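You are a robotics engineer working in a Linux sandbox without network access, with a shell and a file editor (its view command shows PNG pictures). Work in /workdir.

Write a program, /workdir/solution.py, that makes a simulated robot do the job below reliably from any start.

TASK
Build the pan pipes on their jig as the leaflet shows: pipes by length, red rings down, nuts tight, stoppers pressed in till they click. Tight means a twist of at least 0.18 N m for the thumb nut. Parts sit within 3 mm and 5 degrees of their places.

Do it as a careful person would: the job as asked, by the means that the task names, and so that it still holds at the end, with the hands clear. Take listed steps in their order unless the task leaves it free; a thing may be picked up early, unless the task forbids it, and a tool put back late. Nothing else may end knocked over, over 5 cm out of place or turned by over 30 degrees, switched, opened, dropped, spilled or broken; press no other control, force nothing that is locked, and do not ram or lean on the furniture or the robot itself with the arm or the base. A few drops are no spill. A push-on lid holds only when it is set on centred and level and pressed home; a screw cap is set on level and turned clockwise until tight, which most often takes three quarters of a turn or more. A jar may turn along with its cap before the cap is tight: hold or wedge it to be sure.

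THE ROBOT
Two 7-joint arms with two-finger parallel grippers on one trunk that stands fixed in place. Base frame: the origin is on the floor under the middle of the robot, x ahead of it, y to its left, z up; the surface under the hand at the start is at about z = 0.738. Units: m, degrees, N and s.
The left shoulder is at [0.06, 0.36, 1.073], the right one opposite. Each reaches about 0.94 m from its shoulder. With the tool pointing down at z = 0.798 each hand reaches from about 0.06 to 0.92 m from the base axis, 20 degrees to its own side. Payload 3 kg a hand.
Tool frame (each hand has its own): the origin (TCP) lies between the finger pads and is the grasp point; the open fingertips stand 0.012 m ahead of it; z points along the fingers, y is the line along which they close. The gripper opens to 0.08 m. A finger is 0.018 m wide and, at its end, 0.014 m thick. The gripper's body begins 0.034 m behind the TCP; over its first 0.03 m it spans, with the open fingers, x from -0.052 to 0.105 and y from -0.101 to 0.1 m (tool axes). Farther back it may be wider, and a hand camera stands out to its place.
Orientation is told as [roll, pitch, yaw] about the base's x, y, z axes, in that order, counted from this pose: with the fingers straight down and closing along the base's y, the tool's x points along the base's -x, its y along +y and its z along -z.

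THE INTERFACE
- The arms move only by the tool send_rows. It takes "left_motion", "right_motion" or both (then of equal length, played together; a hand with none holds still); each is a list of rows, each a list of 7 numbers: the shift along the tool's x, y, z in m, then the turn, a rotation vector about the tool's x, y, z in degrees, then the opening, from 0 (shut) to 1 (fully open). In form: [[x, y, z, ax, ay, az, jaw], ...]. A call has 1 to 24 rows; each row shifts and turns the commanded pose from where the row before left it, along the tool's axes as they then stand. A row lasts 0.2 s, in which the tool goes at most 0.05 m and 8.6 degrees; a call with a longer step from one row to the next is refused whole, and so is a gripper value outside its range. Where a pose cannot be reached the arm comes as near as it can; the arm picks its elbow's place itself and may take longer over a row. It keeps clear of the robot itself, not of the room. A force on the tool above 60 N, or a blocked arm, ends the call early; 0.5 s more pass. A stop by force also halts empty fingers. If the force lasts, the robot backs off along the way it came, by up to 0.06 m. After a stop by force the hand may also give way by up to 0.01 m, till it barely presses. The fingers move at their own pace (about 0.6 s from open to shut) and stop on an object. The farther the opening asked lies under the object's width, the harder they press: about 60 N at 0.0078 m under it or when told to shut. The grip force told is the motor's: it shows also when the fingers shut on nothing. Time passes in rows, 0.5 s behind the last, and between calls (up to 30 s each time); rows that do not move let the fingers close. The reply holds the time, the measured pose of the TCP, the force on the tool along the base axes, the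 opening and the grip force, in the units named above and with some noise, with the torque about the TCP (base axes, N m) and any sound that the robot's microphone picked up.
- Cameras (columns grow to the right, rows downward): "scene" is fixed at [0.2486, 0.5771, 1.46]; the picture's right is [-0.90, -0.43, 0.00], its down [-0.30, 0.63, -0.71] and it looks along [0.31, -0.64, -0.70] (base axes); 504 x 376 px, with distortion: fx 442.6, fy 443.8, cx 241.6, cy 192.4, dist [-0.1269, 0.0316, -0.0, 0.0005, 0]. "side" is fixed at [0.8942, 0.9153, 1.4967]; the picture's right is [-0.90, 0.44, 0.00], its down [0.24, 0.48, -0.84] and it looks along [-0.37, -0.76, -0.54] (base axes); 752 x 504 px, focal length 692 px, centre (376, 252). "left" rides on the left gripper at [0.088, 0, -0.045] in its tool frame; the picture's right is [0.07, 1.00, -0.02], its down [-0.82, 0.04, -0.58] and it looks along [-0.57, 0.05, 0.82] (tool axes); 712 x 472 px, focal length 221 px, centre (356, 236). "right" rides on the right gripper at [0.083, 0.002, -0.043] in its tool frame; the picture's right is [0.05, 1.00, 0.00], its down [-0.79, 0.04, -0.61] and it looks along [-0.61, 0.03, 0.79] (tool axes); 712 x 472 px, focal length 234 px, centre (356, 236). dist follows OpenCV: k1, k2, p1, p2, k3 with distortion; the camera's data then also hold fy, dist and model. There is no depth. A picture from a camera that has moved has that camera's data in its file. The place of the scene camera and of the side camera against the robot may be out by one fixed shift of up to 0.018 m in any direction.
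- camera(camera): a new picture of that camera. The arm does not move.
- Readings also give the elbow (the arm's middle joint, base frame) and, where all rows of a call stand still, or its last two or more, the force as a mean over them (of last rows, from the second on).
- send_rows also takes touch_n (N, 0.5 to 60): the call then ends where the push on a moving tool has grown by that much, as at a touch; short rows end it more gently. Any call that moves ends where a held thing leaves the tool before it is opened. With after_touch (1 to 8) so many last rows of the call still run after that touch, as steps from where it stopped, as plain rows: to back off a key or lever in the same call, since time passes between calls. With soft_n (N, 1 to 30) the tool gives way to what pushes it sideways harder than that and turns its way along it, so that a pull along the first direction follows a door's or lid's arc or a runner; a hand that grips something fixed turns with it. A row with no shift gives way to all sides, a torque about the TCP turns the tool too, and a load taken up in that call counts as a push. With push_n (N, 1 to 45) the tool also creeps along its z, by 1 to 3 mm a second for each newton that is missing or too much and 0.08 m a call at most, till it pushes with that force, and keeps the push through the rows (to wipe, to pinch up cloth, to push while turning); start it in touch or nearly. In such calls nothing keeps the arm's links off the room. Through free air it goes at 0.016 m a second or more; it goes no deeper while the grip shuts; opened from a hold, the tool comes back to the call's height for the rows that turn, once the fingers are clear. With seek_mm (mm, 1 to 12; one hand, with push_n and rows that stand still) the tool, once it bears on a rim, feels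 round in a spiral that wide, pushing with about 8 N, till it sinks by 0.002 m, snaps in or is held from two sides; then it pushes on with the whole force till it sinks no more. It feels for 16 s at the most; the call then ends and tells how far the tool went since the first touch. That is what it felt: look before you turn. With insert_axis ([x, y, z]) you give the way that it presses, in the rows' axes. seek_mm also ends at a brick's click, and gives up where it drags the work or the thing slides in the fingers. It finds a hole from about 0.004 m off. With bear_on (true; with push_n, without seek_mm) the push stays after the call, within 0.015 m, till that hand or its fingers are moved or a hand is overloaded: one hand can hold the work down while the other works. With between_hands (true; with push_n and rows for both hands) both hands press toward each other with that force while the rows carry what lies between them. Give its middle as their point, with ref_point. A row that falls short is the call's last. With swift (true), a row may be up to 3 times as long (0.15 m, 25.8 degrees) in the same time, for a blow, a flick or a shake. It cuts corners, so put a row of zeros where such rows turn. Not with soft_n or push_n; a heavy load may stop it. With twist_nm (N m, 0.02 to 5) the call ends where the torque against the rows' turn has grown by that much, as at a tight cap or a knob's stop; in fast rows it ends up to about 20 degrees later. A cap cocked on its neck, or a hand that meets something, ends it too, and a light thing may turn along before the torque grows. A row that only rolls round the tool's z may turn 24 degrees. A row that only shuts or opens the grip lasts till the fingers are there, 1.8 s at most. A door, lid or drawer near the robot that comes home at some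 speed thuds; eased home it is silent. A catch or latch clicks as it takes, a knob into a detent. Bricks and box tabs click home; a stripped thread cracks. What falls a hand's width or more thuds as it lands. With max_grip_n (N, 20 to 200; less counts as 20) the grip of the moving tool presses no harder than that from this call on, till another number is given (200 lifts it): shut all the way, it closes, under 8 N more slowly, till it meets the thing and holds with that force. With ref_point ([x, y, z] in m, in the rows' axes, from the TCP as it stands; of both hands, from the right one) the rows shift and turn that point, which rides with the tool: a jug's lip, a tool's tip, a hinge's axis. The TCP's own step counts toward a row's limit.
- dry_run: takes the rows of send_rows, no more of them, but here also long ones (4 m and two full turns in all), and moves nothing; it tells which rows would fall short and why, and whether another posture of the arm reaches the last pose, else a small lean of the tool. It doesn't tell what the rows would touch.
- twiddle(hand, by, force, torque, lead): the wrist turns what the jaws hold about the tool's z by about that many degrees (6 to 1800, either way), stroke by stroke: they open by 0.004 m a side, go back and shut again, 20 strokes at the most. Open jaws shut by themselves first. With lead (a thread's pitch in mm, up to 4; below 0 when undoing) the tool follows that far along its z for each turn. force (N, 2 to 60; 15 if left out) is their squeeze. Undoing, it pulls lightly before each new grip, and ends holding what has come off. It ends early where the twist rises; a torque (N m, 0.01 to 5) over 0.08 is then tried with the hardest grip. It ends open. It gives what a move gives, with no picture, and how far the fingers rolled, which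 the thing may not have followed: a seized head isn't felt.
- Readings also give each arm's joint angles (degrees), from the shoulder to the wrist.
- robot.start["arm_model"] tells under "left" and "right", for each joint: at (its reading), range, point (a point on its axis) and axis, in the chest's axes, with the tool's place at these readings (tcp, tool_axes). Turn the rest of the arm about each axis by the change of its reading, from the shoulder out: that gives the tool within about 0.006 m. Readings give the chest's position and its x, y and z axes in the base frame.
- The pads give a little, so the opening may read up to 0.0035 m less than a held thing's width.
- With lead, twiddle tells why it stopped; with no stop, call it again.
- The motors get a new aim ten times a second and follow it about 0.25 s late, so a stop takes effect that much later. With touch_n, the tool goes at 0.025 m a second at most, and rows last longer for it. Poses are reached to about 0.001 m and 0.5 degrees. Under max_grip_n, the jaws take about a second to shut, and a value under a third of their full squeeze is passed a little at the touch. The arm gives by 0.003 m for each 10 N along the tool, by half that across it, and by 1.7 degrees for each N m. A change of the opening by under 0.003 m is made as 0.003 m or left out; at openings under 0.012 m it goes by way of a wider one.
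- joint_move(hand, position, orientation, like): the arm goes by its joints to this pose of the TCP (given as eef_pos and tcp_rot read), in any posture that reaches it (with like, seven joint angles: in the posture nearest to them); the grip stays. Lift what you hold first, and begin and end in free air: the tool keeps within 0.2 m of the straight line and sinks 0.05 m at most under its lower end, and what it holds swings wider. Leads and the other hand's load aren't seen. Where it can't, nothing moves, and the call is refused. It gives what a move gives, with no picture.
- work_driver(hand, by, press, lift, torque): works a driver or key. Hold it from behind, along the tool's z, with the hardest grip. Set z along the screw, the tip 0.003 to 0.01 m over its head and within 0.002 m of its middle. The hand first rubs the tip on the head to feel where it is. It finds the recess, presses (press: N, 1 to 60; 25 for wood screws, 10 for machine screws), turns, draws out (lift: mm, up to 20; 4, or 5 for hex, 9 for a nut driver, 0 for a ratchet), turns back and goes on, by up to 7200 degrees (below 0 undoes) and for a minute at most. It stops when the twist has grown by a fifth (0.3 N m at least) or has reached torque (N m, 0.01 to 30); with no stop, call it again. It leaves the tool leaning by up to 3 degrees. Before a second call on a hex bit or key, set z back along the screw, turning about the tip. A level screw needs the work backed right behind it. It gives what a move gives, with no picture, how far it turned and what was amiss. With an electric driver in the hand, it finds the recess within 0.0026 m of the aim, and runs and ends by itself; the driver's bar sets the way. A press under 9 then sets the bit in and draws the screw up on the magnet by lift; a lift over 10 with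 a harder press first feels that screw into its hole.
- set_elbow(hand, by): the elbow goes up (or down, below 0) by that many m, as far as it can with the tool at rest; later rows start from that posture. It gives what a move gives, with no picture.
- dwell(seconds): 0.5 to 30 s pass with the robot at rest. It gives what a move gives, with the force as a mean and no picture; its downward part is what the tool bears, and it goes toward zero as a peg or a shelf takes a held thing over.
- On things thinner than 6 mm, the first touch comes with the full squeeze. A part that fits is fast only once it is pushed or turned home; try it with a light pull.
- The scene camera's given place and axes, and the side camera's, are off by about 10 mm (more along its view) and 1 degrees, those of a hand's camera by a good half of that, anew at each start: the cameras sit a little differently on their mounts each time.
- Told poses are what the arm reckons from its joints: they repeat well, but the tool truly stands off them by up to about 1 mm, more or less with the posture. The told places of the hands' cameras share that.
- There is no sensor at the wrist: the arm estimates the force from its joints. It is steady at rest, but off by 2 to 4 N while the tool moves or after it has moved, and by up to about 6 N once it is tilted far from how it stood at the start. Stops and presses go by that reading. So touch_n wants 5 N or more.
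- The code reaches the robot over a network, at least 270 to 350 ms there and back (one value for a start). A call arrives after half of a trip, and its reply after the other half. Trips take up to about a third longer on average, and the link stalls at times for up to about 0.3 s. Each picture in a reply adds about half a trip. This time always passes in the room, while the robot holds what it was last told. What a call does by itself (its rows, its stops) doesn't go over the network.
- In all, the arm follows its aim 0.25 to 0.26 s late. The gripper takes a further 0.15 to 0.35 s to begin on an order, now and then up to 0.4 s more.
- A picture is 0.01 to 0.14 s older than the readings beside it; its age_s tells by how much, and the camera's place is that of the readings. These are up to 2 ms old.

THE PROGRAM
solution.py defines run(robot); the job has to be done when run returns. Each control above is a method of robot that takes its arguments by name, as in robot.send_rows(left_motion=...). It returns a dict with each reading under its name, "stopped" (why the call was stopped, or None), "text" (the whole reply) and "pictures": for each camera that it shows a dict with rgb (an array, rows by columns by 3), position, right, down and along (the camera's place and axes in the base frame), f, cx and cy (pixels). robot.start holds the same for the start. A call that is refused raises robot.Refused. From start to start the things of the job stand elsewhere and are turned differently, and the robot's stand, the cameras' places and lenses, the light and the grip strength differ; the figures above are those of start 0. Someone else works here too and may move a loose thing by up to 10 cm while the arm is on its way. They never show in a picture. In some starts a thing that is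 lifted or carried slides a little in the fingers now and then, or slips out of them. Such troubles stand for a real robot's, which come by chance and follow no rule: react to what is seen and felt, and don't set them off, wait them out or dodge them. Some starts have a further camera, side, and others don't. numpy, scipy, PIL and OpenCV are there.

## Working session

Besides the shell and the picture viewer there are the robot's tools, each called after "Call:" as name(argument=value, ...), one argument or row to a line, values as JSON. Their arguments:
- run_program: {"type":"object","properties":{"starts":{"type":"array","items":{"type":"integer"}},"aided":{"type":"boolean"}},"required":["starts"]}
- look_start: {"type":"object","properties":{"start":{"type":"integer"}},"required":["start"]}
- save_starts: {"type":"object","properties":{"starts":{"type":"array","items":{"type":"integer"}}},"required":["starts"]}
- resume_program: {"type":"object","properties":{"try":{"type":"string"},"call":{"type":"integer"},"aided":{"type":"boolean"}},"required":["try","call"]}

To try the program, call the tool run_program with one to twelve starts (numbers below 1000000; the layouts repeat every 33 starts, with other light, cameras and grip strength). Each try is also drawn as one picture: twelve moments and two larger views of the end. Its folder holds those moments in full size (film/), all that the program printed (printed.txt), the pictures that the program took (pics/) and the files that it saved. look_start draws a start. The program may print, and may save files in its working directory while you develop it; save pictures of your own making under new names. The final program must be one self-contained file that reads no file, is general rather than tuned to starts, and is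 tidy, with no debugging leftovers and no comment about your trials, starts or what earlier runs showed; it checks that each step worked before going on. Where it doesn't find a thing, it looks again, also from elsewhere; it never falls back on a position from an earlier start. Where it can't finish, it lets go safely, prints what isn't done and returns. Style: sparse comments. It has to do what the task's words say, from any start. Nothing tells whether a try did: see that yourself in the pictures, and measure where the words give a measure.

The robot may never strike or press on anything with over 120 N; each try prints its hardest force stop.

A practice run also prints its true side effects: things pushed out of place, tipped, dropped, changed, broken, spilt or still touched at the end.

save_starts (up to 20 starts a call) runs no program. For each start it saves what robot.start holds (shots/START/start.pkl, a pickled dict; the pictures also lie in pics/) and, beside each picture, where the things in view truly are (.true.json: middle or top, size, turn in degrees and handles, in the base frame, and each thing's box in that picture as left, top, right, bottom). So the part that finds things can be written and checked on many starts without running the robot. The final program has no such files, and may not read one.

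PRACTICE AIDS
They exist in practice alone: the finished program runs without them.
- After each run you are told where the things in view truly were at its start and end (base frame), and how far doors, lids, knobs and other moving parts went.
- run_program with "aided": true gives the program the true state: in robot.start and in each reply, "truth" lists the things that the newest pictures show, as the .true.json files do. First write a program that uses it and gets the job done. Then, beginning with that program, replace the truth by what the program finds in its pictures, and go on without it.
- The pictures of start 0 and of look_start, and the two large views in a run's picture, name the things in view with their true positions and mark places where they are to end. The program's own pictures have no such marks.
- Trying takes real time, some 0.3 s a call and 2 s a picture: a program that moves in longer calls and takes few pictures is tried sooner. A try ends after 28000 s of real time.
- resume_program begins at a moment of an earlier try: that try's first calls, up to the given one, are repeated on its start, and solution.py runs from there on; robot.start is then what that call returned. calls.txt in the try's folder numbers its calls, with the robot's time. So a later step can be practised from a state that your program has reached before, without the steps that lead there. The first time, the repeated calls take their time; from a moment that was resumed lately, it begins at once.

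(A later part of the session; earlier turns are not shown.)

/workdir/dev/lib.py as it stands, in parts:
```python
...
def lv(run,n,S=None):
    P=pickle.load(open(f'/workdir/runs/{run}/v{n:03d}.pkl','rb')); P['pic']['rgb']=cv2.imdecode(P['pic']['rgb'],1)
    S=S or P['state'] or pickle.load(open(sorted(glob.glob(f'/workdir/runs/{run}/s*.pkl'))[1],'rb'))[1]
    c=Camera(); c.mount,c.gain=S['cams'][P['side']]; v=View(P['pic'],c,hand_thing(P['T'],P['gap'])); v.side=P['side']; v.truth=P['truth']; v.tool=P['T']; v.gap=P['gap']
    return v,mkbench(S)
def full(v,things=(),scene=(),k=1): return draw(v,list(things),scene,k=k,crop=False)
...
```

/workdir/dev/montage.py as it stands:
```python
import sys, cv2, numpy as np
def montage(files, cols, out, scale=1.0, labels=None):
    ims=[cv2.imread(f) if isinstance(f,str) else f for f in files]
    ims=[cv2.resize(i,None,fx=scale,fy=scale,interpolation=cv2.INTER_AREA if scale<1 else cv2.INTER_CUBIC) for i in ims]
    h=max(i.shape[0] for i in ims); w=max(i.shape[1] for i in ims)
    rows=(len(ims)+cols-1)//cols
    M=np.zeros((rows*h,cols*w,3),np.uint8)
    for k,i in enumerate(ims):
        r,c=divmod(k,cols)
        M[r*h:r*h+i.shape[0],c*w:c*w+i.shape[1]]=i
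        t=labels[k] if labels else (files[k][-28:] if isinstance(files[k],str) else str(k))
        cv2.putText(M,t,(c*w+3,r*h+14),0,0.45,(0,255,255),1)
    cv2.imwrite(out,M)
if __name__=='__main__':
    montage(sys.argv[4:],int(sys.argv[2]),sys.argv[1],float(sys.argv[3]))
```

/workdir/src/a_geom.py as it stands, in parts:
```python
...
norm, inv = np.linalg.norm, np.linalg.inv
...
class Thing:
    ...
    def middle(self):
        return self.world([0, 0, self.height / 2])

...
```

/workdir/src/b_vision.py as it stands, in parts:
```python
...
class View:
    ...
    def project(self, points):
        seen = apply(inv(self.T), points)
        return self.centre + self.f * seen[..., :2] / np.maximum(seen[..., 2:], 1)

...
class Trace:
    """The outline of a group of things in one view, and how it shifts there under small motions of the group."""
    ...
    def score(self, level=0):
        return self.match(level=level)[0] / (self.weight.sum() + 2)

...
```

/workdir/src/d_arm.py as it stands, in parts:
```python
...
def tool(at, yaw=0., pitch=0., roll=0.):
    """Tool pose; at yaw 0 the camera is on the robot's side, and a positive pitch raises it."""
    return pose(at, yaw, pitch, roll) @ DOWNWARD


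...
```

```bash
cd /workdir; cat src/a_geom.py; cat src/z_debug.py; cat dev/build.py
```

```text
"""Builds the pan pipes on their jig, guided by the two hand cameras. Lengths in mm, angles in degrees."""
import itertools
from collections import namedtuple
from contextlib import suppress
from functools import cached_property, lru_cache, partial

import cv2
import numpy as np
from scipy.optimize import least_squares
from scipy.spatial.transform import Rotation

norm, inv = np.linalg.norm, np.linalg.inv
UP = np.array([0., 0., 1.])
WOOD, GREEN, RED, DULL = range(4)

# Nominal sizes; the kit's scale is measured.
BAND_THICK, POST_X, POST_TOP, COLLAR_TOP = 11.7, 130.5, 55.5, 33.4
JIG_TOP, POCKET_FLOOR, POCKET_TOP = 20.7, 31.8, 38.9
NUT_HEIGHT, PIPE_RADIUS, SHANK, STOPPER_HEIGHT = 12.4, 8.3, 9.9, 22.3
HOLES_X = 23.05 * (3.5 - np.arange(8))
RINGS_X = 48. * (3.5 - np.arange(8))
PIPES = {f'pipe {i + 1}': 202.1 * k for i, k in enumerate((1, 8 / 9, 4 / 5, 2 / 3, 3 / 5, 1 / 2, 4 / 9, 2 / 5))}
KIT = {'post band': 1, 'plain band': 1, 'nut': 2, **dict.fromkeys(PIPES, 1), 'stopper': 8}


def box(x, y, z, colour=WOOD):
    return [*((a + b) / 2 for a, b in (x, y, z)), *(abs(a - b) / 2 for a, b in (x, y, z)), False, colour, 0]


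def rod(x, y, radius, z, colour=WOOD, flare=0.):
    return [x, y, sum(z) / 2, radius, radius, (z[1] - z[0]) / 2, True, colour, flare]


def make_shapes():
    """Solids (centre, half sizes, round, colour, flare at the foot) and hole mouths (x, y, z, radius) of each kind of thing."""
    band = [box((-144.8, 144.8), (-14.3, 14.3), (0, BAND_THICK), DULL)]
    holes = [(x, 0, BAND_THICK, 8.95) for x in HOLES_X]
    jig, posts, pegs = [box((-158.7, 158.7), (-38, 38), (6, JIG_TOP))], [], []
    for s in (1, -1):
        jig += [box((113.2 * s, 157 * s), (-26.7, 26.7), (JIG_TOP, POCKET_FLOOR)),
                box((145.3 * s, 157 * s), (-26.7, 26.7), (POCKET_FLOOR, POCKET_TOP))]
        jig += [box((113.2 * s, 145.3 * s), (15 * t, 26.7 * t), (POCKET_FLOOR, POCKET_TOP)) for t in (1, -1)]
        posts += [rod(POST_X * s, 0, 5.75, (BAND_THICK, COLLAR_TOP)), rod(POST_X * s, 0, 2.8, (COLLAR_TOP, POST_TOP))]
        pegs += [rod(x * s, y, 4.5, (0, 26)) for x, y in ((237, -78), (237, -154), (314, -66), (314, -138))]
        pegs += [box((x * s - 5, x * s + 5), (55, 95), (0, 7.6)) for x in (60, 270)]
    shapes = {
        'rings': ([rod(x, 0, 12.5, (0, 10.2)) for x in RINGS_X], [(x, 0, 10.2, 6.2) for x in RINGS_X]),
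        'pegs': (pegs, []),
        'jig': (jig, []),
        'post band': (band + posts, holes),
        'plain band': (band, holes + [(x, 0, BAND_THICK, 3.15) for x in (POST_X, -POST_X)]),
        'nut': ([rod(0, 0, 11.9, (3.7, NUT_HEIGHT))], [(0, 0, NUT_HEIGHT, 2.5)]),
        'stopper': ([rod(0, 0, 5.85, (.6, SHANK)), rod(0, 0, 7.6, (SHANK, 21.4), GREEN, .6)], []),
    }
    for name, length in PIPES.items():
        shapes[name] = ([rod(0, 0, PIPE_RADIUS, (2, 8.7), RED), rod(0, 0, PIPE_RADIUS, (8.7, length))],
                        [(0, 0, length, 6.45)])
    return {kind: (np.array(solids, float), holes) for kind, (solids, holes) in shapes.items()}


SHAPES = make_shapes()


def twist(step):
    T = np.eye(4)
    T[:3, :3], T[:3, 3] = cv2.Rodrigues(np.radians(step[3:6]))[0], step[:3]
    return T


def pose(at=(0, 0, 0), yaw=0., pitch=0., roll=0.):
    return twist([*at, 0, 0, yaw]) @ twist([0, 0, 0, 0, pitch, 0]) @ twist([0, 0, 0, roll, 0, 0])


def apply(T, points):
    return np.asarray(points, float) @ T[:3, :3].T + T[:3, 3]


def apart(a, b, shift, turn):
    step = inv(a) @ b
    return norm(step[:3, 3]) > shift or np.trace(step) < 2 + 2 * np.cos(np.radians(turn))


def unit(v):
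    return v / (norm(v, axis=-1, keepdims=True) + 1e-12)


def heading(v):
    return np.degrees(np.arctan2(v[1], v[0]))


def wrap(angle):
    return (angle + 180) % 360 - 180


def around(radians):
    return np.stack([np.cos(radians), np.sin(radians), np.zeros_like(radians)], -1)


def spaced(n):
    return (np.arange(n) + .5) / n * 2 - 1


@lru_cache
def surface_points(kind):
    points = []
    for *values, round_, _, _ in SHAPES[kind][0]:
        centre, half = np.reshape(values, (2, 3))
        x, y, z = (np.linspace(-h, h, int(h / 3) + 2) for h in half)
        if round_:
            rim = np.vstack([around(spaced(14) * np.pi) * half[0], np.zeros(3)])
            points += [centre + rim + h * UP for h in z]
        else:
            points.append(centre + list(itertools.product(x, y, z[-1:])))
    return np.vstack(points)


class Thing:
    """A rigid body of boxes and upright cylinders. Its z points up once it is built in, from its lowest face."""

    def __init__(self, kind, T, scale=1., shape=None):
        self.kind, self.T, self.scale = kind, T, scale
        self.solids, self.holes = shape or SHAPES[kind]
        self.height = (self.solids[:, 2] + self.solids[:, 5]).max()
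        self.radius = norm(np.abs(self.solids[:, :3] - UP * self.height / 2) + self.solids[:, 3:6], axis=1).max() * scale

    def world(self, points):
        return apply(self.T, np.multiply(points, self.scale))

    def local(self, points):
        return (points - self.T[:3, 3]) @ self.T[:3, :3] / self.scale

    @property
    def middle(self):
        return self.world([0, 0, self.height / 2])

    def cloud(self, swell=1.):
        return self.world(surface_points(self.kind) * [swell, swell, 1])

    def extents(self, carrier):
        """The lower and upper corners of boxes round the solids, with the thing riding on the carrier pose."""
        T = carrier @ self.T
        centres, halves = apply(T, self.solids[:, :3] * self.scale), self.solids[:, 3:6] @ np.abs(T[:3, :3].T) * self.scale
        return centres - halves, centres + halves

    def distance(self, points):
        offset = np.abs(self.local(points)[:, None] - self.solids[:, :3])
        radial = norm(offset[..., :2], axis=2) - self.solids[:, 3]
        offset -= self.solids[:, 3:6]
        round_ = self.solids[:, 6] > 0
        offset[:, round_, 0], offset[:, round_, 1] = radial[:, round_], -np.inf
        return (norm(np.maximum(offset, 0), axis=2) + np.minimum(offset.max(2), 0)).min(1) * self.scale

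    def hides(self, eye, points, margin):
        eye = self.local(eye)
        rays = (self.local(points) - eye)[:, None] + 1e-9
        centre, half = self.solids[:, :3] - eye, self.solids[:, 3:6] + margin
        near, far = (centre - half * np.sign(rays)) / rays, (centre + half * np.sign(rays)) / rays
        a, b = (rays[..., :2] ** 2).sum(2), (rays[..., :2] * centre[:, :2]).sum(2)
        root = np.sqrt(np.maximum(b * b - a * ((centre[:, :2] ** 2).sum(1) - half[:, 0] ** 2), 0))
        round_ = self.solids[:, 6] > 0
        near[:, round_, :2], far[:, round_, :2] = ((b - root) / a)[:, round_, None], ((b + root) / a)[:, round_, None]
        near = near.max(2)
        return ((near < far.min(2)) & (near > 0) & (near < 1)).any(1)

    def outline(self, eye):
        """Points on the edges seen from eye, with the step along the edge, the outward way and the inner colour."""
        e, parts = self.local(eye), []

        def line(middle, half, outward, colour):
            n = int(np.clip(norm(half) / 1.2, 2, 16))
            parts.append(np.hstack([middle + spaced(n)[:, None] * half,
                                    np.tile([*half * 2 / n, *outward, colour], (n, 1))]))

        def arc(centre, radius, middle, span, sign, colour):
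            n = int(np.clip(radius * span * 2, 6, 28) if sign < 0 else np.clip(radius * span / 2, 5, 16))
            out = around(middle + spaced(n) * span)
            parts.append(np.hstack([centre + out * radius, np.cross(UP, out) * radius * span * 2 / n, out * sign,
                                    np.full((n, 1), colour)]))

        for *values, round_, colour, flare in self.solids:
            centre, half = np.reshape(values, (2, 3))
            to, axes = e - centre, np.diag(half)
            if round_:
                facing, span = np.arctan2(to[1], to[0]), np.arccos(min(half[0] / norm(to[:2]), .999))
                for s in (1, -1):
                    out = around(facing + s * span)
                    line(centre + out * (half[0] + flare / 2), axes[2] - out * flare / 2, out, colour)
                    rim = (facing + np.pi, np.pi - span) if to[2] * s > half[2] else (facing, span)
                    arc(centre + s * axes[2], half[0] + flare * (s < 0), *rim, 1, colour)
            else:
                for (i, j, k), s in itertools.product(itertools.permutations(range(3)), (1, -1)):
                    if abs(to[i]) > half[i] and not (to[j] * s > half[j] and j > i):
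                        line(centre + np.sign(to[i]) * axes[i] + s * axes[j], axes[k], unit(s * axes[j]), colour)
        for *centre, radius in self.holes:
            if e[2] > centre[2]:
                arc(centre + .12 * UP, radius, 0, np.pi, -1, DULL if 'band' in self.kind else WOOD)
        rows, R = np.vstack(parts), self.T[:3, :3]
        points, along, outward = self.world(rows[:, :3]), rows[:, 3:6] @ R.T, rows[:, 6:9] @ R.T
        keep = (self.distance(points + .4 * outward) > .1) & ~self.hides(eye, points, -.15)
        return points[keep], along[keep], outward[keep], rows[keep, 9].astype(int)


def hand_thing(T, gap):
    solids = [box((-21, 21), (-102, 102), (-112, -34)), box((-53, -21), (-18, 18), (-112, -47)),
              box((70, 118), (-26, 26), (-90, -44)), box((21, 95), (-22, 22), (-130, -72)),
              rod(0, 0, 48, (-290, -112))]
    for s in (1, -1):
        for half, inner, outer, z in ((9, 0, 14.5, (-8, 12.3)), (10, 4, 21, (-20, -8)), (11, 9, 27, (-34, -20))):
            solids.append(box((-half, half), (s * (gap / 2 + inner), s * (gap / 2 + outer)), z))
    return Thing('hand', T, shape=(np.array(solids, float), []))
import pickle as _pk, time as _tm, base64 as _b64, traceback as _tb
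np.set_printoptions(precision=2, suppress=True, linewidth=200)
cv2.setNumThreads(1)
_D = dict(n=0, calls=0, job=None, t=0, t0=_tm.time(), truth={})
def _log(*a): print('%6.1f #%d' % (_D['t'], _D['calls']), *a, file=open('log.txt', 'a'))
def _p(T): return '[%.1f %.1f %.1f | %.1f %.1f %.1f]' % (*T[:3, 3], *angles(T))
def _d(a, b): s = inv(a) @ b; return np.r_[s[:3, 3], Rotation.from_matrix(s[:3, :3]).as_rotvec(degrees=True)]
def _state(j):
    b = j.bench
    if not b: return None
    return dict(rings=(b.rings.T, b.scale), built=[(t.kind, t.T) for t in b.built], loose=[(t.kind, t.T) for t in b.loose],
                held=[(t.kind, t.T) for t in b.held], cams={a.side: (a.camera.mount, a.camera.gain) for a in j.arms},
                parts={s.name: b.built.index(t) for s, t in j.parts.items() if t in b.built})
class _Robot:
    def __init__(s, r): s.r, s.start, s.Refused = r, r.start, r.Refused
    def __getattr__(s, name):
        def call(**k):
            R = getattr(s.r, name)(**k); _D['calls'] += 1; _D['t'] = R.get('time', _D['t'])
            if name == 'camera':
                _D['pic'] = R['pictures'][k['camera']]; _D['tr'] = R.get('truth')
            else:
                h = 'left' if 'left_motion' in k or k.get('hand') == 'left' else 'right'; rows = k.get(h + '_motion', [])
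                _log('   .', h[0], len(rows), {a: b for a, b in k.items() if 'motion' not in a} or '', np.array(R[h + '_eef_pos']) * 1000, R[h + '_tcp_rot'][::-1],
                     'F', R[h + '_ft_force'], 'Tz', R[h + '_ft_torque'][2], 'gap %.1f' % (R[h + '_finger_gap'] * 1000), R[h + '_grasp_force'],
                     (R['stopped'] or '')[11:75], R.get('heard') or '', [l[:260] for l in R['text'].split('\n') if 'short' in l or 'reach' in l] or '')
            return R
        return call
def _wrap(cls, name, before=None, after=None):
    f = getattr(cls, name)
    def g(s, *a, **k):
        m = before(s, *a, **k) if before else None
        r = f(s, *a, **k)
        if after: after(s, m, r, *a, **k)
        return r
    setattr(cls, name, g)
def _look(arm, m, v):
    P = dict(_D['pic']); P['rgb'] = cv2.imencode('.png', v.rgb)[1]
    _pk.dump(dict(pic=P, side=arm.side, T=arm.T, gap=arm.gap, state=_state(_D['job']), truth=_D['tr'], call=_D['calls']), open('v%03d.pkl' % _D['n'], 'wb'))
    v.n = _D['n']; _log('  look v%03d' % _D['n'], arm.side, _tb.extract_stack()[-3].name); _D['n'] += 1
_wrap(Arm, 'look', None, _look)
def _true(t):
    L = _D.get('tr') or []; L = L['things'] if isinstance(L, dict) else L
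    e = sorted((t.middle - np.array(x['centre']) * 1000 for x in L if 'centre' in x), key=norm)
    return 'err %s' % e[0] if e and norm(e[0]) < 12 else ''
_wrap(Planner, 'plan', lambda s, *a: _tm.time(), lambda s, t, m, *a: _log(' PLAN %.0fs' % (_tm.time() - t), m and (m.arm.side, m.thing.kind, stance(m.thing), 'cost %.0f' % m.cost, 'at', s.bench.rings.local(m.thing.middle).round().tolist(), _p(m.thing.T @ m.hold), 'open %.1f' % m.opening, 'build' if m.rest is None else 'rest', _p(m.goal))))
_wrap(Job, 'follow_load', lambda s, arm: arm.grasp, lambda s, g, r, arm: _log('  load moved', _d(inv(arm.grasp), inv(g)), 'tip', (arm.grasp - g)[:3, 3], 'score', np.array(_D['fits'][-2:]), _true(arm.load)))
_wrap(Bench, 'follow_work', lambda s, v: s.jig.T, lambda s, T, r, v: _log('  work moved', r, _d(T, s.jig.T), '%.2f' % _D['fits'][-1], _true(s.built[:3][-1])))
_wrap(Bench, 'follow_top', lambda s, p, x, v: p.T, lambda s, T, r, p, x, v: _log('  top moved', _d(T, p.T)[:3], '%.2f' % _D['fits'][-1]))
_wrap(Bench, 'check', None, lambda s, m, r, v: r and _log('  GONE', [(t.kind, s.rings.local(t.middle).round().tolist()) for t in r]))
_wrap(Bench, 'search', lambda s, *a: list(s.loose), lambda s, m, r, *a: _log('  search', [(t.kind, stance(t), s.rings.local(t.middle).round().tolist()) for t in s.loose if t not in m], 'missing', s.missing))
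_wrap(Bench, 'is_seated', None, lambda s, m, r, t, v: _log('  seated' if r else '  NOT SEATED', t.kind, '%.2f' % _D['fits'][-1], _true(t)))
_wrap(Arm, 'descend', None, lambda s, m, r, g, *a: _log('  descend left %.1f' % r, 'off', (s.T - g)[:2, 3]))
_wrap(Job, 'pick', lambda s, mv: mv.thing.T, lambda s, T, r, mv: _log('  picked', r, r and _d(T, s.origin), 'gap %.1f of %.1f' % (mv.arm.gap, mv.width)))
_wrap(Job, 'insert', None, lambda s, m, r, arm, g, seat: _log('  inserted', r, _d(aligned(arm, arm.T, s.target(seat)) @ arm.grasp, arm.load.T)))
_wrap(Arm, 'follow', None, lambda s, m, r, P, *a, **k: apart(P[-1], s.T, 3, 2) and _log('  MISSED', _p(P[-1]), _p(s.T), s.read('joint angles'), s.reply['text'][-300:].replace('\n', ' ')))
_wrap(Job, 'tour', None, lambda s, m, r, arm, rings: _log('  CAMERA', _d(np.eye(4), arm.camera.mount), 'rings', rings.T[:3, 3], '%.2f' % heading(rings.T[:3, 0]), '%.4f' % rings.scale))
_wrap(Arm, 'rub', None, lambda s, m, r, *a: _log('  rub'))
_wrap(Arm, 'push', None, lambda s, m, r, fl: _log('  pushed %.1f' % (r - fl - 6), s.snapped))
def _swing(arm):
    _, w, _ = arm.posture(arm.T); ax = unit(w[0] - arm.shoulder); e = arm.read('elbow') * 1000 - arm.shoulder
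    return heading([e @ unit(UP - ax * ax[2]), e @ unit(np.cross(UP, ax))])
_wrap(Job, 'travel', None, lambda s, m, r, arm, *a, **k: abs(_swing(arm)) > 25 and _log('  SWING %.0f' % _swing(arm), arm.read('joint angles').round()))
_wrap(Arm, 'wrench', None, lambda s, m, r, a: _log('  wrench %.2f' % r))
_fit = fit
def fit(*a, **k):
    r = _fit(*a, **k); _D['fits'] = _D.get('fits', [])[-3:] + [r]; return r
_cal = calibrate
def calibrate(*a):
    r = _cal(*a); _log('  rms %.2f' % r, len(a[0])); return r
class _Quit(BaseException): pass
_attempt = Job.attempt
def _att(s, name, step, errors):
    _log('STEP', name, 'real %.0fs' % (_tm.time() - _D['t0']))
    _pk.dump((name, _state(s)), open('s%04d.pkl' % _D['calls'], 'wb'))
    def g():
        try: return step()
        except Exception as e:
            _log('TROUBLE', repr(e), '' if isinstance(e, Trouble) else _tb.format_exc()); _D['bad'] = _D.get('bad', 0) + 1
            if _D['bad'] > _MAXBAD or not isinstance(e, errors): raise _Quit from None
            raise
    return _attempt(s, name, g, errors)
Job.attempt = _att
_steps = Job.steps
def _st(s):
    _D['job'] = s; L = list(_steps(s))
    if _RESUME:
        _D['calls'], (name, S) = _pk.loads(_b64.b64decode(_RESUME))
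        b = s.bench = Bench(Thing('rings', *S['rings'])); s.planner = Planner(b, s.arms)
        b.built, b.loose = ([b.make(*x) for x in S[k]] for k in ('built', 'loose')); b.jig = b.built[0]
        for a in s.arms: a.camera.mount, a.camera.gain = S['cams'][a.side]
        seats = {x.name: x for x in BAND_SEATS + NUT_SEATS + PIPE_SEATS + STOPPER_SEATS}
        s.parts = {seats[k]: b.built[i] for k, i in S['parts'].items()}
        L = L[[n for n, _ in L].index(name):]
    return L[:[n for n, _ in L].index(_STOP)] + L[-1:] if _STOP else L
Job.steps = _st
_run = run
def run(robot):
    try: _run(_Robot(robot))
    except _Quit: print('QUIT')
    _log('END real %.0fs' % (_tm.time() - _D['t0']))
# usage: build.py [final] [resume=TRY:CALL] [stop="step name"] [bad=N]
import sys,glob,pickle,base64
o=dict(a.split('=',1) if '=' in a else (a,1) for a in sys.argv[1:])
src='\n\n'.join(open(f).read() for f in sorted(glob.glob('/workdir/src/[a-y]_*.py')))
if 'final' not in o:
    r=''
    if 'resume' in o:
        t,c=o['resume'].split(':'); r=base64.b64encode(pickle.dumps((int(c),pickle.load(open(f'/workdir/runs/{t}/s{int(c):04d}.pkl','rb'))))).decode()
    src+=f"\n\n_RESUME={r!r}\n_STOP={o.get('stop')!r}\n_MAXBAD={int(o.get('bad',25))}\n"+open('/workdir/src/z_debug.py').read()
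compile(src,'s','exec'); open('/workdir/solution.py','w').write(src); print(len(src.splitlines()),'lines')
```

```bash
cd /workdir; cat src/b_vision.py; cat dev/lib.py; cat dev/sm; ls; ls tries 2>/dev/null | tail -20
```

```text
def sample(image, uv):
    uv = np.asarray(uv, 'f4')
    values = cv2.remap(image, uv.reshape(-1, uv.shape[-2], 2), None, cv2.INTER_CUBIC)
    return values.reshape(uv.shape[:-1] + image.shape[2:])


def blur(image, sigma):
    return cv2.GaussianBlur(image, (0, 0), sigma)


def slopes(image):
    return cv2.Scharr(image, cv2.CV_32F, 1, 0) / 32, cv2.Scharr(image, cv2.CV_32F, 0, 1) / 32


def ramp(values, low, high):
    return np.clip((values - low) / (high - low), 0, 1)


class Camera:
    """What is learnt about a hand camera: how it truly sits, and its colour cast."""

    def __init__(self):
        self.mount, self.gain = np.eye(4), np.ones(3)


class View:
    def __init__(self, picture, camera, hand):
        self.rgb, self.f, self.camera, self.carried = np.asarray(picture['rgb']), picture['f'], camera, [hand]
        self.centre = np.array([picture['cx'], picture['cy']]) - .5
        self.told = pose(np.multiply(picture['position'], 1000))
        u, _, vt = np.linalg.svd(np.transpose([picture[axis] for axis in ('right', 'down', 'along')]))
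        self.told[:3, :3] = u @ vt

    @property
    def T(self):
        return self.told @ self.camera.mount

    @property
    def eye(self):
        return self.T[:3, 3]

    def project(self, points):
        seen = apply(inv(self.T), points)
        return self.centre + self.f * seen[..., :2] / np.maximum(seen[..., 2:], 1)

    def ray(self, uv):
        xy = (uv - self.centre) / self.f
        return unit(np.concatenate([xy, np.ones_like(xy[..., :1])], -1) @ self.T[:3, :3].T)

    def on_level(self, uv, z):
        ray = self.ray(uv)
        return self.eye + ray * (z - self.eye[2]) / np.minimum(ray[..., 2:], -1e-3)

    def in_line(self, thing, others):
        eye = self.eye
        across = np.eye(3) - np.outer(*[unit(thing.middle - eye)] * 2)
        return [other for other in others if norm(across @ (other.middle - eye)) < thing.radius + other.radius]

    def shows(self, points, scene=()):
        uv = self.project(points)
        seen = ((uv > 4) & (uv < np.array(self.rgb.shape[1::-1]) - 5)).all(1)
        for thing in (*self.carried, *scene):
            seen[seen] = ~thing.hides(self.eye, points[seen], .8 if thing in self.carried else -.15)
        return seen

    def shows_wood(self, points):
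        wood = sample(self.levels[0][1], self.project(points))[:, WOOD]
        return wood.sum() > 3 and (wood - .7) @ self.shows(points) > .5

    @cached_property
    def features(self):
        r, g, b = cv2.split(np.log(blur(self.rgb.astype('f4'), .5) * self.camera.gain.astype('f4') + 20))
        return cv2.merge([(r + g + b) / 3, r - b, 1.5 * (g - r)])

    @cached_property
    def levels(self):
        """Pyramid of edge direction (as a doubled angle) and of how wood-coloured, green and red each pixel is."""
        gx, gy = slopes(self.features)
        xx, yy, xy = (gx * gx).sum(2), (gy * gy).sum(2), (gx * gy).sum(2)
        strength = cv2.dilate(xx + yy, np.ones((3, 3))) + 3 * np.median(xx + yy) + 1e-4
        _, warm, green = cv2.split(blur(self.features, .6))
        leafy = ramp(np.minimum(green, green + 1.5 * warm), .06, .16)
        colours = [ramp(warm, .04, .14) * ramp(.15 * warm - green, -.03, .05), leafy, ramp(-green, .3, .5), 1 - leafy]
        levels = [(cv2.merge([(xx - yy) / strength, 2 * xy / strength]), cv2.merge(colours))]
        for _ in range(4):
            levels.append(tuple(cv2.pyrDown(image) for image in levels[-1]))
        return levels

    def discs(self, frame, half, *rims):
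        """Map, 1.5 mm a cell in the frame's plane, of how well each rim (radius, feature, sign) fits there."""
        to_plane = np.array([[1.5, 0, -half[0]], [0, 1.5, -half[1]], [0, 0, 0], [0, 0, 1]])
        lens = np.array([[self.f, 0, self.centre[0], 0], [0, self.f, self.centre[1], 0], [0, 0, 1, 0]])
        flat = cv2.warpPerspective(self.features, lens @ inv(self.T) @ frame @ to_plane,
                                   (int(half[0] / .75), int(half[1] / .75)),
                                   flags=cv2.INTER_CUBIC | cv2.WARP_INVERSE_MAP)
        score = 0
        for radius, feature, sign in rims:
            gx, gy = slopes(flat[..., feature])
            size = sign * (np.hypot(gx, gy) + .015)
            y, x = np.mgrid[-12:13, -12:13] * 1.5 + 1e-6
            ring = np.exp(-(np.hypot(x, y) - radius) ** 2 / 1.2)
            ring /= -ring.sum() * np.hypot(x, y) * len(rims)
            score = score + cv2.filter2D(gx / size, -1, ring * x) + cv2.filter2D(gy / size, -1, ring * y)
        return score, (frame @ to_plane)[:3]


class Trace:
    """The outline of a group of things in one view, and how it shifts there under small motions of the group."""

    def __init__(self, group, view, scene, frame=np.eye(4)):
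        self.view, parts, self.total = view, [], 1e-9
        for thing in group:
            points, along, outward, colour = thing.outline(view.eye)
            uv = view.project(points)
            step = view.project(points + along / 10) - uv
            weight = np.minimum(norm(step, axis=1) * 5, 1)
            normal = unit(step[:, ::-1] * [1, -1])
            normal *= np.sign(((view.project(points + outward / 10) - uv) * normal).sum(1))[:, None]
            seen = view.shows(points, view.in_line(thing, {*group, *scene} - {thing}))
            parts.append([a[seen] for a in (points, uv, normal, weight, colour)])
            self.total += weight.sum()
        points, self.uv, self.normal, self.weight, self.colour = map(np.concatenate, zip(*parts))
        arm, axes = points - frame[:3, 3], frame[:3, :3].T
        motions = [*axes, *(np.cross(axis, arm) * np.pi / 180 for axis in axes), arm / 100]
        self.shifts = np.array([view.project(points + m / 10) - self.uv for m in motions], 'f4') * 10
        self.share = self.weight.sum() / self.total

    def match(self, steps=np.zeros((1, 7)), level=0):
        """For each step, the summed weight of outline points that lie on an edge with the right colour inside."""
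        if not len(self.uv):
            return np.zeros(len(steps))
        edges, colours = self.view.levels[level]
        uv = (self.uv.astype('f4') + np.tensordot(steps.astype('f4'), self.shifts, 1)) / 2 ** level
        (nx, ny), normal = self.normal.T, self.normal.astype('f4')
        edge = sample(edges, uv)
        edge = edge[..., 0] * (nx * nx - ny * ny) + edge[..., 1] * 2 * nx * ny
        inner = sample(colours, (uv if level else uv.mean(0, keepdims=True)) - normal * (1 if level else 1.5))
        inner = inner[:, np.arange(len(nx)), self.colour]
        return (np.maximum(edge, 0) * (.15 + .85 * inner)) @ self.weight

    def score(self, level=0):
        return self.match(level=level)[0] / (self.weight.sum() + 2)

    def evidence(self, level=0):
        return self.match(level=level)[0] - .25 * self.weight.sum()


def fit(group, views, spread, scene=(), frame=None, rounds=2):
    """Moves the group onto the edges in the views; spread gives the doubt in x, y, z, their turns and size (%)."""
    random, spread = np.random.default_rng(0), np.array([*spread, 0][:7], float)
    frame = pose(group[0].middle, heading(group[0].T[:3, 0])) if frame is None else frame
    free, done = spread > 0, np.zeros(7)
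    for turn in range(rounds):
        traces = [Trace(group, view, scene, frame) for view in views]
        shifts = np.concatenate([trace.shifts for trace in traces], 1).reshape(7, -1)[free]
        if not shifts.size:
            return 0.
        pixels = shifts @ shifts.T * 2 / shifts.shape[1]
        mean, cov = np.zeros(free.sum()), np.diag(spread[free] ** 2)
        if turn:
            cov = inv(inv(cov) + pixels / 1.5 ** 2)
        for _ in range(16):
            width = np.sqrt(np.trace(cov @ pixels))
            if width < .12:
                break
            steps = np.zeros((60 * free.sum(), 7))
            steps[:, free] = random.multivariate_normal(mean, cov, len(steps))
            level = int(np.clip(np.log2(width / .9), 0, 4))
            scores = sum(trace.match(steps, level) for trace in traces)
            scores *= np.exp(-.004 * (((steps + done)[:, free] / spread[free]) ** 2).sum(1))
            best = steps[np.argsort(-scores)[:len(steps) // 8]][:, free]
            cov = .25 * cov + .75 * (np.atleast_2d(np.cov(best.T)) + .2 * np.outer(*[best.mean(0) - mean] * 2))
            mean = best.mean(0)
        step = np.zeros(7)
        step[free] = mean
        motion, done = frame @ twist(step) @ inv(frame), done + step
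        frame = motion @ frame
        for thing in group:
            thing.T, thing.scale = motion @ thing.T, thing.scale * (1 + step[6] / 100)
    return sum(trace.match(step[None])[0] for trace in traces) / (sum(t.weight.sum() for t in traces) + 2)


def peaks(image, threshold, count):
    rows, columns = np.nonzero((image == cv2.dilate(image, np.ones((7, 7)))) & (image > threshold))
    return np.c_[columns, rows][np.argsort(-image[rows, columns])[:count]].astype(float)


def find_discs(score, to_world, threshold, count):
    return [to_world @ [*peak, 1] for peak in peaks(score, threshold, count)]


def find_rows(score, to_world, places, count):
    """Poses of the best straight rows of discs at the given places, x pointing to the robot's left."""
    wide, found = cv2.dilate(score, np.ones((3, 3))) + score / 4, []
    ways = around(np.radians(np.arange(0, 360, .75)))[:, None, :2]
    for first, stretch in itertools.product(peaks(score, .4, 40), (.94, .96, .98, 1, 1.02, 1.04, 1.06)):
        cells = first + ways * ((places[0] - places) * stretch / 1.5)[:, None]
        totals = sample(wide, cells).mean(1)
        ends = np.c_[cells[totals.argmax(), [0, -1]], [1, 1]] @ to_world.T
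        found.append((totals.max(), ends.mean(0), heading(ends[0] - ends[1]) % 180))
    rows = []
    for total, middle, yaw in sorted(found, key=lambda row: -row[0]):
        if total > .45 and len(rows) < count and all(norm(apply(inv(T), middle) / [10, 1, 1]) > 15 for T in rows):
            rows.append(pose(middle, yaw))
    return rows


def crossing(first, second):
    """The point nearest to two lines, each given by two points, and how far they pass each other."""
    (a, u), (b, v) = ((start, unit(end - start)) for start, end in (first, second))
    s, t = np.linalg.lstsq(np.c_[u, -v], b - a, rcond=None)[0]
    return (a + s * u + b + t * v) / 2, norm(a + s * u - b - t * v)


def find_blobs(view, colour, z, radius, count):
    pixels = radius * view.f / (view.eye[2] - z)
    return peaks(blur(view.levels[0][1][..., colour], .55 * pixels), .25, count)


def calibrate(sightings, rings):
    """Finds the camera's mount and the row of rings that explain where the views saw the rings' centres."""
    camera, centres = sightings[0][0].camera, np.array(rings.holes)[:, :3]

    def misses(q):
        camera.mount, rings.T, rings.scale = twist(q), pose(q[6:9], q[9]), q[10] / 100
        return np.concatenate([(view.project(rings.world(centres)) - uv)[seen].ravel() for view, uv, seen in sightings])

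    start = np.r_[np.zeros(6), rings.T[:3, 3], heading(rings.T[:3, 0]), 100]
    doubt = np.array([8, 8, 8, .7, .7, .7, 30, 30, 10, 5, 3]) * 5
    best = least_squares(lambda q: np.r_[misses(q), (q - start) / doubt], start, loss='soft_l1', f_scale=.4).x
    return np.sqrt(np.mean(misses(best) ** 2))


def centre_rings(rings, views):
    """Slides the row by whole rings to where most of them are seen."""
    rows = [Thing('rings', rings.T @ pose([x * rings.scale, 0, 0]), rings.scale) for x in RINGS_X[:5] - RINGS_X[2]]
    rings.T = max(rows, key=lambda row: sum(Trace([row], view, ()).evidence() for view in views)).T


def sight_rings(view, rings, doubt):
    seen = Thing('rings', rings.T, rings.scale)
    fit([seen], [view], (doubt, doubt, doubt / 2, 0, 0, 1))
    score = fit([seen], [view], (1, 1, 2, 0, .7, .4))
    centres = seen.world(np.array(seen.holes)[:, :3])
    return (view, view.project(centres), view.shows(centres)) if score > .4 else None
import glob,pickle,time,sys,os
sys.path.insert(0,'/workdir/dev')
exec('\n\n'.join(open(f).read() for f in sorted(glob.glob('/workdir/src/[a-y]_*.py'))))
from montage import montage
np.set_printoptions(precision=2,suppress=True,linewidth=170)
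_FLIP=np.diag([-1.,1,-1,1])
def mkcam(cal=None):
    c=Camera()
    if cal is not None: c.mount=twist(np.r_[cal[:3]*1000,np.degrees(cal[3:6])])
    return c
def loadv(pat,cams):
    V=[]
    for f in sorted(glob.glob('/workdir/runs/'+pat)):
        P=pickle.load(open(f,'rb')); h='left' if '_left_' in f else 'right'; r=P['readings']
        T=pose(np.array(r[h+'_eef_pos'])*1000,*r[h+'_tcp_rot'][::-1])@_FLIP
        v=View(P,cams[h],hand_thing(T,r[h+'_finger_gap']*1000)); v.side=h; v.name=os.path.basename(f)[:-4]; v.truth=P.get('truth'); V.append(v)
    return V
def bgr(a): return np.ascontiguousarray(np.clip(a,0,255).astype(np.uint8)[...,::-1])
def draw(v,things,scene=(),k=3,m=25,crop=True,size=None):
    g=v.camera.gain if v.camera.gain is not None else 1.2
    uv=np.vstack([Trace([t],v,list(scene)+list(things)).uv for t in things]+[np.zeros((0,2))])
    if size and len(uv): k=float(np.clip(size/(np.ptp(uv,axis=0).max()+14),.3,8)); m=int(7*k)
    im=cv2.resize(bgr(v.rgb*g*1.1),None,fx=k,fy=k,interpolation=cv2.INTER_CUBIC); uv=(uv+.5)*k-.5
    for u in uv: cv2.circle(im,tuple(int(round(x)) for x in u),1 if k>1.5 else 0,(255,255,0),-1)
    if crop and len(uv):
        lo=np.maximum(uv.min(0).astype(int)-m,0); hi=uv.max(0).astype(int)+m; im=im[lo[1]:hi[1],lo[0]:hi[0]]
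    elif crop: im=cv2.resize(im,(150,100))
    return cv2.rotate(im,cv2.ROTATE_180)
CAL5=pickle.load(open('/workdir/dev/cal5.pkl','rb')); FR=pickle.load(open('/workdir/dev/frames.pkl','rb'))
STARTS=[1,3,4,7,8,14,17,18,33,36,43,67]
def load5(st):
    cams={h:mkcam(CAL5[st,h]) for h in('left','right')}
    V=loadv(f'005_start{st}/p*.pkl',cams); c,u,s=FR[st]
    rings=Thing('rings',pose(np.array(c)*1000-[0,0,10.2*s],heading(u)),s)
    for h in cams:
        g=rings.world([(x,y,0) for x in range(-200,201,10) for y in range(-50,51,10)])
        cams[h].gain=128/np.median(np.vstack([sample(v.rgb,v.project(g[v.shows(g)])) for v in V if v.side==h and 'cal' in v.name]),0)
    return V,rings
def load0(pat):
    cams={h:mkcam(np.load(f'/workdir/dev/cal0_{h}.npy')) for h in('left','right')}
    C=loadv('004_start0/p0[01][02]*cal.pkl',cams)
    rings=Thing('rings',pose([603.2,-24.1,747.7],82.78)@pose([0,100,0]),.975)
    for h in cams:
        g=rings.world([(x,y,0) for x in range(-200,201,10) for y in range(-50,51,10)])
        cams[h].gain=128/np.median(np.vstack([sample(v.rgb,v.project(g[v.shows(g)])) for v in C if v.side==h]),0)
    return loadv(pat,cams),rings
def drawm(v,things,scene=(),size=300):
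    T=Trace(list(things),v,scene); uv=T.uv
    w=T.weight; T.weight=np.eye(len(uv)); sc=T.match()[0]
    k=float(np.clip(size/(np.ptp(uv,axis=0).max()+10),.3,10)); m=int(5*k)
    lo=np.maximum(uv.min(0).astype(int)-5,0); hi=uv.max(0).astype(int)+6
    im=cv2.resize(bgr(v.rgb*v.camera.gain*1.2)[lo[1]:hi[1],lo[0]:hi[0]],None,fx=k,fy=k,interpolation=cv2.INTER_CUBIC)
    for u,s in zip((uv-lo+.5)*k-.5,sc): cv2.circle(im,tuple(int(round(x)) for x in u),1,(255,255,0) if s>.5 else (0,255,255) if s>.25 else (255,0,255),-1)
    return cv2.rotate(im,cv2.ROTATE_180)
def mkbench(S):
    b=Bench(Thing('rings',*S['rings'])); b.built,b.loose,b.held=([b.make(*x) for x in S[k]] for k in('built','loose','held')); b.jig=b.built[0]; return b
def lv(run,n,S=None):
    P=pickle.load(open(f'/workdir/runs/{run}/v{n:03d}.pkl','rb')); P['pic']['rgb']=cv2.imdecode(P['pic']['rgb'],1)
    S=S or P['state'] or pickle.load(open(sorted(glob.glob(f'/workdir/runs/{run}/s*.pkl'))[1],'rb'))[1]
    c=Camera(); c.mount,c.gain=S['cams'][P['side']]; v=View(P['pic'],c,hand_thing(P['T'],P['gap'])); v.side=P['side']; v.truth=P['truth']; v.tool=P['T']; v.gap=P['gap']
    return v,mkbench(S)
def full(v,things=(),scene=(),k=1): return draw(v,list(things),scene,k=k,crop=False)
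import re
def looks(run,who,step=''):
    out=[];cur=''
    for l in open(f'/workdir/runs/{run}/log.txt'):
        if ' STEP ' in l: cur=l
        m=re.search(r'look v(\d+) \w+ '+who,l)
        if m and step in cur: out.append(int(m[1]))
    return out
def truths(v): return v.truth['things'] if isinstance(v.truth,dict) else v.truth
#!/usr/bin/env python3
# sm RUN [fromcall] : one line per step
import sys,re
a=int(sys.argv[2]) if len(sys.argv)>2 else 0
cur=None;out=[]
for l in open(f'/workdir/runs/{sys.argv[1]}/log.txt'):
    w=l.split()
    if len(w)<3 or not w[1].startswith('#') or int(w[1][1:])<a: continue
    k=w[2]
    if k=='STEP': out.append(f"{w[1]} {float(w[0]):.0f}s "+' '.join(w[3:-2]).replace('the ','').replace('stopper of pipe','stop')+':')
    elif not out: continue
    elif k=='PLAN':
        m=re.search(r"\('(\w)\w+', '([\w ]+)', (-?\d), 'cost (\d+)'.*'(build|rest)'",l); out[-1]+=f" [{m[1]}{m[3]} c{m[4]}"+('' if m[5]=='build' else ' rest '+m[2])+']' if m else ' [None]'
    elif k=='descend' and abs(float(w[4]))>1.5: out[-1]+=' d'+w[4]
    elif k=='TROUBLE': out[-1]+=' !'+l[l.index('(')+1:].strip()[:60]
    elif k in('GONE','MISSED'): out[-1]+=' '+k
    elif k=='NOT': out[-1]+=' UNSEATED'+re.search(r' (0\.\d\d)',l)[1]
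    elif k=='seated': out[-1]+=' ok'+re.search(r' 0(\.\d\d)',l)[1]
    elif k in('picked','inserted') and w[3]=='False': out[-1]+=' no'+k[0]
    elif k=='work' and w[4]=='False': out[-1]+=' NOWORK'
    elif k=='look' and w[-1]=='look_at': out[-1]+='*'
    elif k=='.':
        for s in('snap','thud','crack','out of reach'):
            if s in l: out[-1]+=' <'+s+'>'
    elif k=='rub': out[-1]+=' rub'
    elif k=='pushed': out[-1]+=' p'+w[3]+w[4][0]
    elif k=='SWING' and 'sw' not in out[-1][-7:]: out[-1]+=' sw'+w[3]
    elif k=='wrench': out[-1]+=' w'+w[3].replace('0.','.')
    elif k=='END': out.append(l.strip())
print('\n'.join(o[:330] for o in out))
dev
pics
runs
shots
solution.py
src
start0
```

```bash
cd /workdir/dev; ls ../runs | tail -16; for s in 1 14 17; do echo == $s; ./sm 014_start$s | cut -c1-220; done; cat lg lf
```

```text
011_start14
011_start8
012_start0
012_start1
012_start14
012_start8
013_start10
014_start0
014_start1
014_start10
014_start14
014_start17
014_start3
015_start1
016_start14
017_start14
== 1
#0 0s find work:
#39 84s fit post band: [l1 c11] d4.8 rub ok.71
#66 166s fit plain band: [l1 c9] ok.67
#89 210s fit right nut: [r1 c6] sw-27 d7.1 sw-25
#212 477s fit left nut: [l1 c10] d11.2 noi d7.2
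#378 798s fit pipe 1: [r1 c8] sw-31 MISSED ok.65
#401 850s fit pipe 2: [r1 c11] sw-25 ok.55
#422 895s fit pipe 3: [l1 c15] MISSED d2.4 ok.66
#446 950s fit pipe 4: [l1 c25] d53.0 noi d53.9 noi d55.6 noi d54.8 noi d54.6 noi d55.7 noi d55.4 noi d56.4 noi d54.5 noi d56.0 noi !'the pipe 4 does not go in') [l1 c26] d53.3 noi d54.7 noi d54.2 noi d55.9 noi d54.4 noi 
#737 1525s fit pipe 5: [l1 c15] MISSED ok.69
#763 1584s fit pipe 6: [r1 c9] sw42 ok.63
#787 1639s fit pipe 7: [r1 c9] sw40 ok.59
#808 1681s fit pipe 8: [l1 c27] sw-26 d2.1 ok.72
#832 1737s fit stop 1: [l0 c12] sw-26 GONE nop [l0 c13] sw-29 d1.9 <snap> p0.7T
#866 1814s fit stop 2: [r0 c22] sw58 d3.2 MISSED <snap> p0.8T
#899 1895s fit stop 3: [r0 c5 rest stopper] sw82 [r0 c11] sw68 d2.7 <snap> p1.3T
#950 2014s fit stop 4: [r0 c13 rest stopper] sw75 [r0 c11] sw65 nop [r0 c14] sw67 d4.2 d2.9 sw68 <snap> p0.2T
#1002 2133s fit stop 5: [r0 c16 rest stopper] sw71 [r0 c12] sw64 d1.7 sw65 <snap> p0.1T
#1046 2234s fit stop 6: [r0 c18 rest stopper] sw54 [r0 c12] sw67 d2.6 sw68 <snap> p0.7T
#1091 2341s fit stop 7: [l0 c32 rest stopper] MISSED sw41 MISSED [r0 c11] sw71 <snap> p0.3T
#1142 2471s fit stop 8: [r0 c44 rest stopper] sw77 !'the grip missed the stopper') MISSED [r0 c40 rest stopper] sw73 !'the grip missed the stopper') MISSED [r0 c47 rest stopper] sw73 !'the grip missed the stopper') MISSE
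#1259 2782s bring hands clear:
2790.5 #1261 END real 3124s
== 14
#0 0s find work:
#39 79s fit post band: [r1 c10] d7.5 rub ok.75
#66 162s fit plain band: [r1 c7] ok.67
#88 200s fit right nut: [r1 c4 rest pipe 8] [r1 c12] d5.0
#195 404s fit left nut: [l1 c3 rest pipe 1] [l1 c11] d4.6
#303 615s fit pipe 1: [l1 c4] d54.5 noi ok.63
#334 672s fit pipe 2: [l1 c11] d1.7 ok.64
#355 712s fit pipe 3: [l1 c12] d1.9 ok.56
#376 754s fit pipe 4: [r1 c12] MISSED sw-32 ok.54
#399 805s fit pipe 5: [r1 c8] sw-31 ok.54
#420 846s fit pipe 6: [r1 c9] sw-29 ok.70
#441 887s fit pipe 7: [l1 c13] MISSED MISSED ok.50
#465 938s fit pipe 8: [r1 c9] sw35 ok.69
#489 991s fit stop 1: [l1 c9] MISSED <snap> p-1.1T
#520 1058s fit stop 2: [r0 c12] sw40 GONE nop* [l1 c14] d4.8 d4.6 d4.7 <snap> p2.9T
#562 1153s fit stop 3: [l1 c13] d1.9 d1.8 <snap> p0.1T
#590 1207s fit stop 4: [r1 c14] sw40 MISSED sw35 d2.2 sw40 d2.2 <snap> p0.8T
#623 1275s fit stop 5: [r0 c15] sw55 d1.8 sw45 <snap> p-0.3T
#652 1333s fit stop 6: [r0 c10 rest stopper] sw43 [r0 c14] sw57 d3.3 sw46 <snap> p-0.1T
#702 1446s fit stop 7: [r0 c15 rest stopper] sw58 [r0 c12] sw63 d1.8 sw63 <snap> p-0.3T
#751 1553s fit stop 8: [l0 c20 rest stopper] MISSED [r0 c10] sw68 !'the right arm was stopped: stopped in row 4 (right hand): t sw68* [r0 c11] sw66 d3.3 sw67 <snap> p-0.3T
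#819 1701s bring hands clear:
1708.8 #821 END real 1893s
== 17
#0 0s find work:
#39 79s fit post band: [r1 c10] d4.0 rub ok.67
#66 162s fit plain band: [r1 c8] ok.63
#88 200s fit right nut: [l1 c5 rest pipe 5] [l1 c3 rest pipe 7] sw27 [l1 c7] sw27 d4.5 sw30
#205 449s fit left nut: [r1 c3 rest pipe 1] [r1 c8 rest pipe 4] [r1 c6] sw-31 d5.0 sw-33
#353 760s fit pipe 1: [r1 c3] ok.65
#374 800s fit pipe 2: [l1 c12] ok.64
#397 850s fit pipe 3: [l1 c12] d2.0 ok.63
#419 894s fit pipe 4: [r1 c13] MISSED MISSED sw37 ok.50
#443 946s fit pipe 5: [r1 c8] sw27 ok.48
#464 988s fit pipe 6: [r1 c8] sw32 ok.66
#485 1029s fit pipe 7: [r1 c8] sw28 d2.0 ok.61
#507 1070s fit pipe 8: [r1 c8] sw32 d1.9 ok.69
#528 1111s fit stop 1: [l1 c4] sw27 d2.2 <snap> p0.0T
#560 1181s fit stop 2: [l1 c13] d2.7 d2.6 <snap> p0.9T
#588 1239s fit stop 3: [l1 c12] !'the stopper is not held as planned') [l1 c12] !'the stopper is not held as planned') [r1 c15] sw56 d2.4 sw48 d2.3 <snap> p0.5T
#669 1403s fit stop 4: [l-1 c15 rest stopper] MISSED sw-28 [r0 c10] <out of reach> !'the left arm fell short') [r0 c10] <out of reach> !'the left arm fell short') [r0 c16] <out of reach> !'the left arm fell short') [r0 c
1485.0 #709 END real 1558s
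#!/bin/bash
# lg RUN FROMCALL TOCALL [all]
awk -v a=$2 -v b=$3 -v all=$4 '{n=substr($2,2)+0; if(n>=a&&n<=b&&(all!=""||$3!=".")) print}' /workdir/runs/$1/log.txt | tr -s ' ' | cut -c1-${W:-210}
#!/bin/bash
W=400 /workdir/dev/lg $1 $2 $3 a | sed -E 's/^ ?[0-9.]+ //; s/ Tz [-0-9.]+//; s/(\] \[[^]]*\] \[[^]]*\]) .*(right_|_force|angles).*/\1/; s/row [0-9]+ \([a-z]+ hand\):(.{12}).{1,40}/STOP\1/; s/hand out of reach, approached as far as the arm can//' | cut -c1-${4:-170}; echo
```

```bash
cd /workdir/dev; ./lg 014_start17 588 625 | cut -c1-200; echo; ./lg 014_start3 531 560 | cut -c1-200
```

```text
1239.2 #588 pushed 0.9 True
1239.2 #588 STEP fit the stopper of pipe 3 real 1328s
1239.2 #588 PLAN 1s ('left', 'stopper', 1, 'cost 12', 'at', [14.0, 15.0, 11.0], '[494.5 35.4 773.2 | -120.0 0.0 0.0]', 'open 28.2', 'build', '[608.2 58.5 940.7 | -88.9 0.0 0.0]')
1244.7 #590 look v103 left observe
1248.0 #592 look v104 left observe
1255.5 #596 descend left -0.1 off [0.27 0.04]
1259.6 #598 picked True [-0.83 -0.28 0.19 0. 0. 0. ] gap 14.8 of 16.2
1264.0 #600 look v105 left follow_load
1264.0 #600 load moved [ 0. -0.22 0.07 0. -0. 0. ] tip [ 0. -0.22 0.07] score [0.59 0.59] err [-0.11 -0.02 -1.38]
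1267.3 #602 look v106 left follow_load
1267.3 #602 TROUBLE Trouble('the stopper is not held as planned') 
1278.1 #607 look v107 left follow_load
1278.1 #607 load moved [ 0. 0.21 -0.1 0. -0. -0. ] tip [ 0. 0.21 -0.1 ] score [0.57 0.57] err [-1.04 -0.09 -1.37]
1280.3 #609 look v108 left follow_load
1280.3 #609 load moved [-0. 0.09 0.06 0. -0. -0. ] tip [-0. 0.09 0.06] score [0.57 0.57] err [-0.96 -0.03 -1.33]
1285.5 #611 descend left 0.2 off [-0.15 0.95]
1288.7 #613 PLAN 1s ('left', 'stopper', 1, 'cost 12', 'at', [14.0, 16.0, 11.0], '[493.6 35.2 773.4 | -120.0 0.0 0.0]', 'open 28.2', 'build', '[608.2 58.5 940.7 | -88.9 0.0 0.0]')
1292.1 #615 look v109 left observe
1295.4 #617 look v110 left observe
1303.0 #621 descend left 0.0 off [0.22 0.04]
1307.1 #623 picked True [-0.45 1.4 0.26 0. 0. 0. ] gap 14.8 of 16.2
1311.3 #625 look v111 left follow_load
1311.3 #625 load moved [ 0. 0.06 0.17 0. 0. -0. ] tip [0. 0.06 0.17] score [0.6 0.6] err [ 0.14 0.27 -1.01]

1084.5 #531 pushed 0.2 True
1084.5 #531 STEP fit the stopper of pipe 4 real 1136s
1084.5 #531 PLAN 23s ('right', 'stopper', 0, 'cost 20', 'at', [-66.0, -34.0, 8.0], '[534.7 -157.7 768.3 | -34.2 -12.0 0.0]', 'open 31.7', 'rest', '[443.7 -303.9 768.1 | -171.6 -12.0 0.0]')
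1112.7 #533 look v096 right observe
1116.0 #535 look v097 right observe
1123.8 #539 descend left -0.1 off [0.34 0.16]
1127.6 #541 picked True [ 0.39 -1.86 0.28 -1.1 -0. -0.06] gap 15.7 of 19.7
1138.2 #544 look v098 right follow_load
1138.2 #544 TROUBLE Trouble('the stopper is not held as planned') 
1151.3 #549 look v099 right follow_load
1158.1 #553 look v100 right follow_load
1158.1 #553 load moved [ 0. 0.3 0.01 0. -0. 0. ] tip [0. 0.3 0.01] score [0.25 0.22] 
1160.3 #555 look v101 right follow_load
1160.3 #555 load moved [-0.01 0.31 -0.03 -0. -0. -0. ] tip [-0.01 0.31 -0.03] score [0.22 0.24] 
1165.1 #557 descend left -0.6 off [ 0.87 -0.13]
1169.9 #560 PLAN 34s ('right', 'stopper', 0, 'cost 24', 'at', [-65.0, -35.0, 8.0], '[535.5 -157.2 767.9 | -18.1 -12.0 0.0]', 'open 35.4', 'rest', '[423.3 -302.5 768.1 | 173.4 -12.0 0.0]')
```

```bash
cd /workdir/dev; cat > t30.py <<'E'
from lib import *
ims=[]
for run,ns in (('014_start17',(105,106,112)),('014_start3',(97,98,100))):
    for n in ns:
        v,b=lv(run,n)
        t=b.held or [min(b.loose,key=lambda t:norm(t.middle-v.tool[:3,3]))]
        c=v.project(t[0].middle[None])[0].astype(int)
        im=cv2.rotate(full(v,t,b.things,k=4),cv2.ROTATE_180)[max(c[1]-45,0)*4:(c[1]+45)*4,(c[0]-45)*4:(c[0]+45)*4]
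        ims.append(cv2.rotate(im,cv2.ROTATE_180)); print(run,n,Trace(t,v,b.things).share,Trace(t,v,b.things).score(),v.gap)
montage(ims,3,'m.png')
E
OMP_NUM_THREADS=1 python3 t30.py
```

```text
014_start17 105 0.5862068965315101 0.5647380580924146 14.8
014_start17 106 0.0 0.0 14.8
014_start17 112 0.0 0.0 14.8
014_start3 97 0.9999999999615384 0.4901115974183669 32.0
014_start3 98 0.6249999999739584 0.08324759144901149 15.8
014_start3 100 0.6249999999739584 0.15494015975056888 15.7
```

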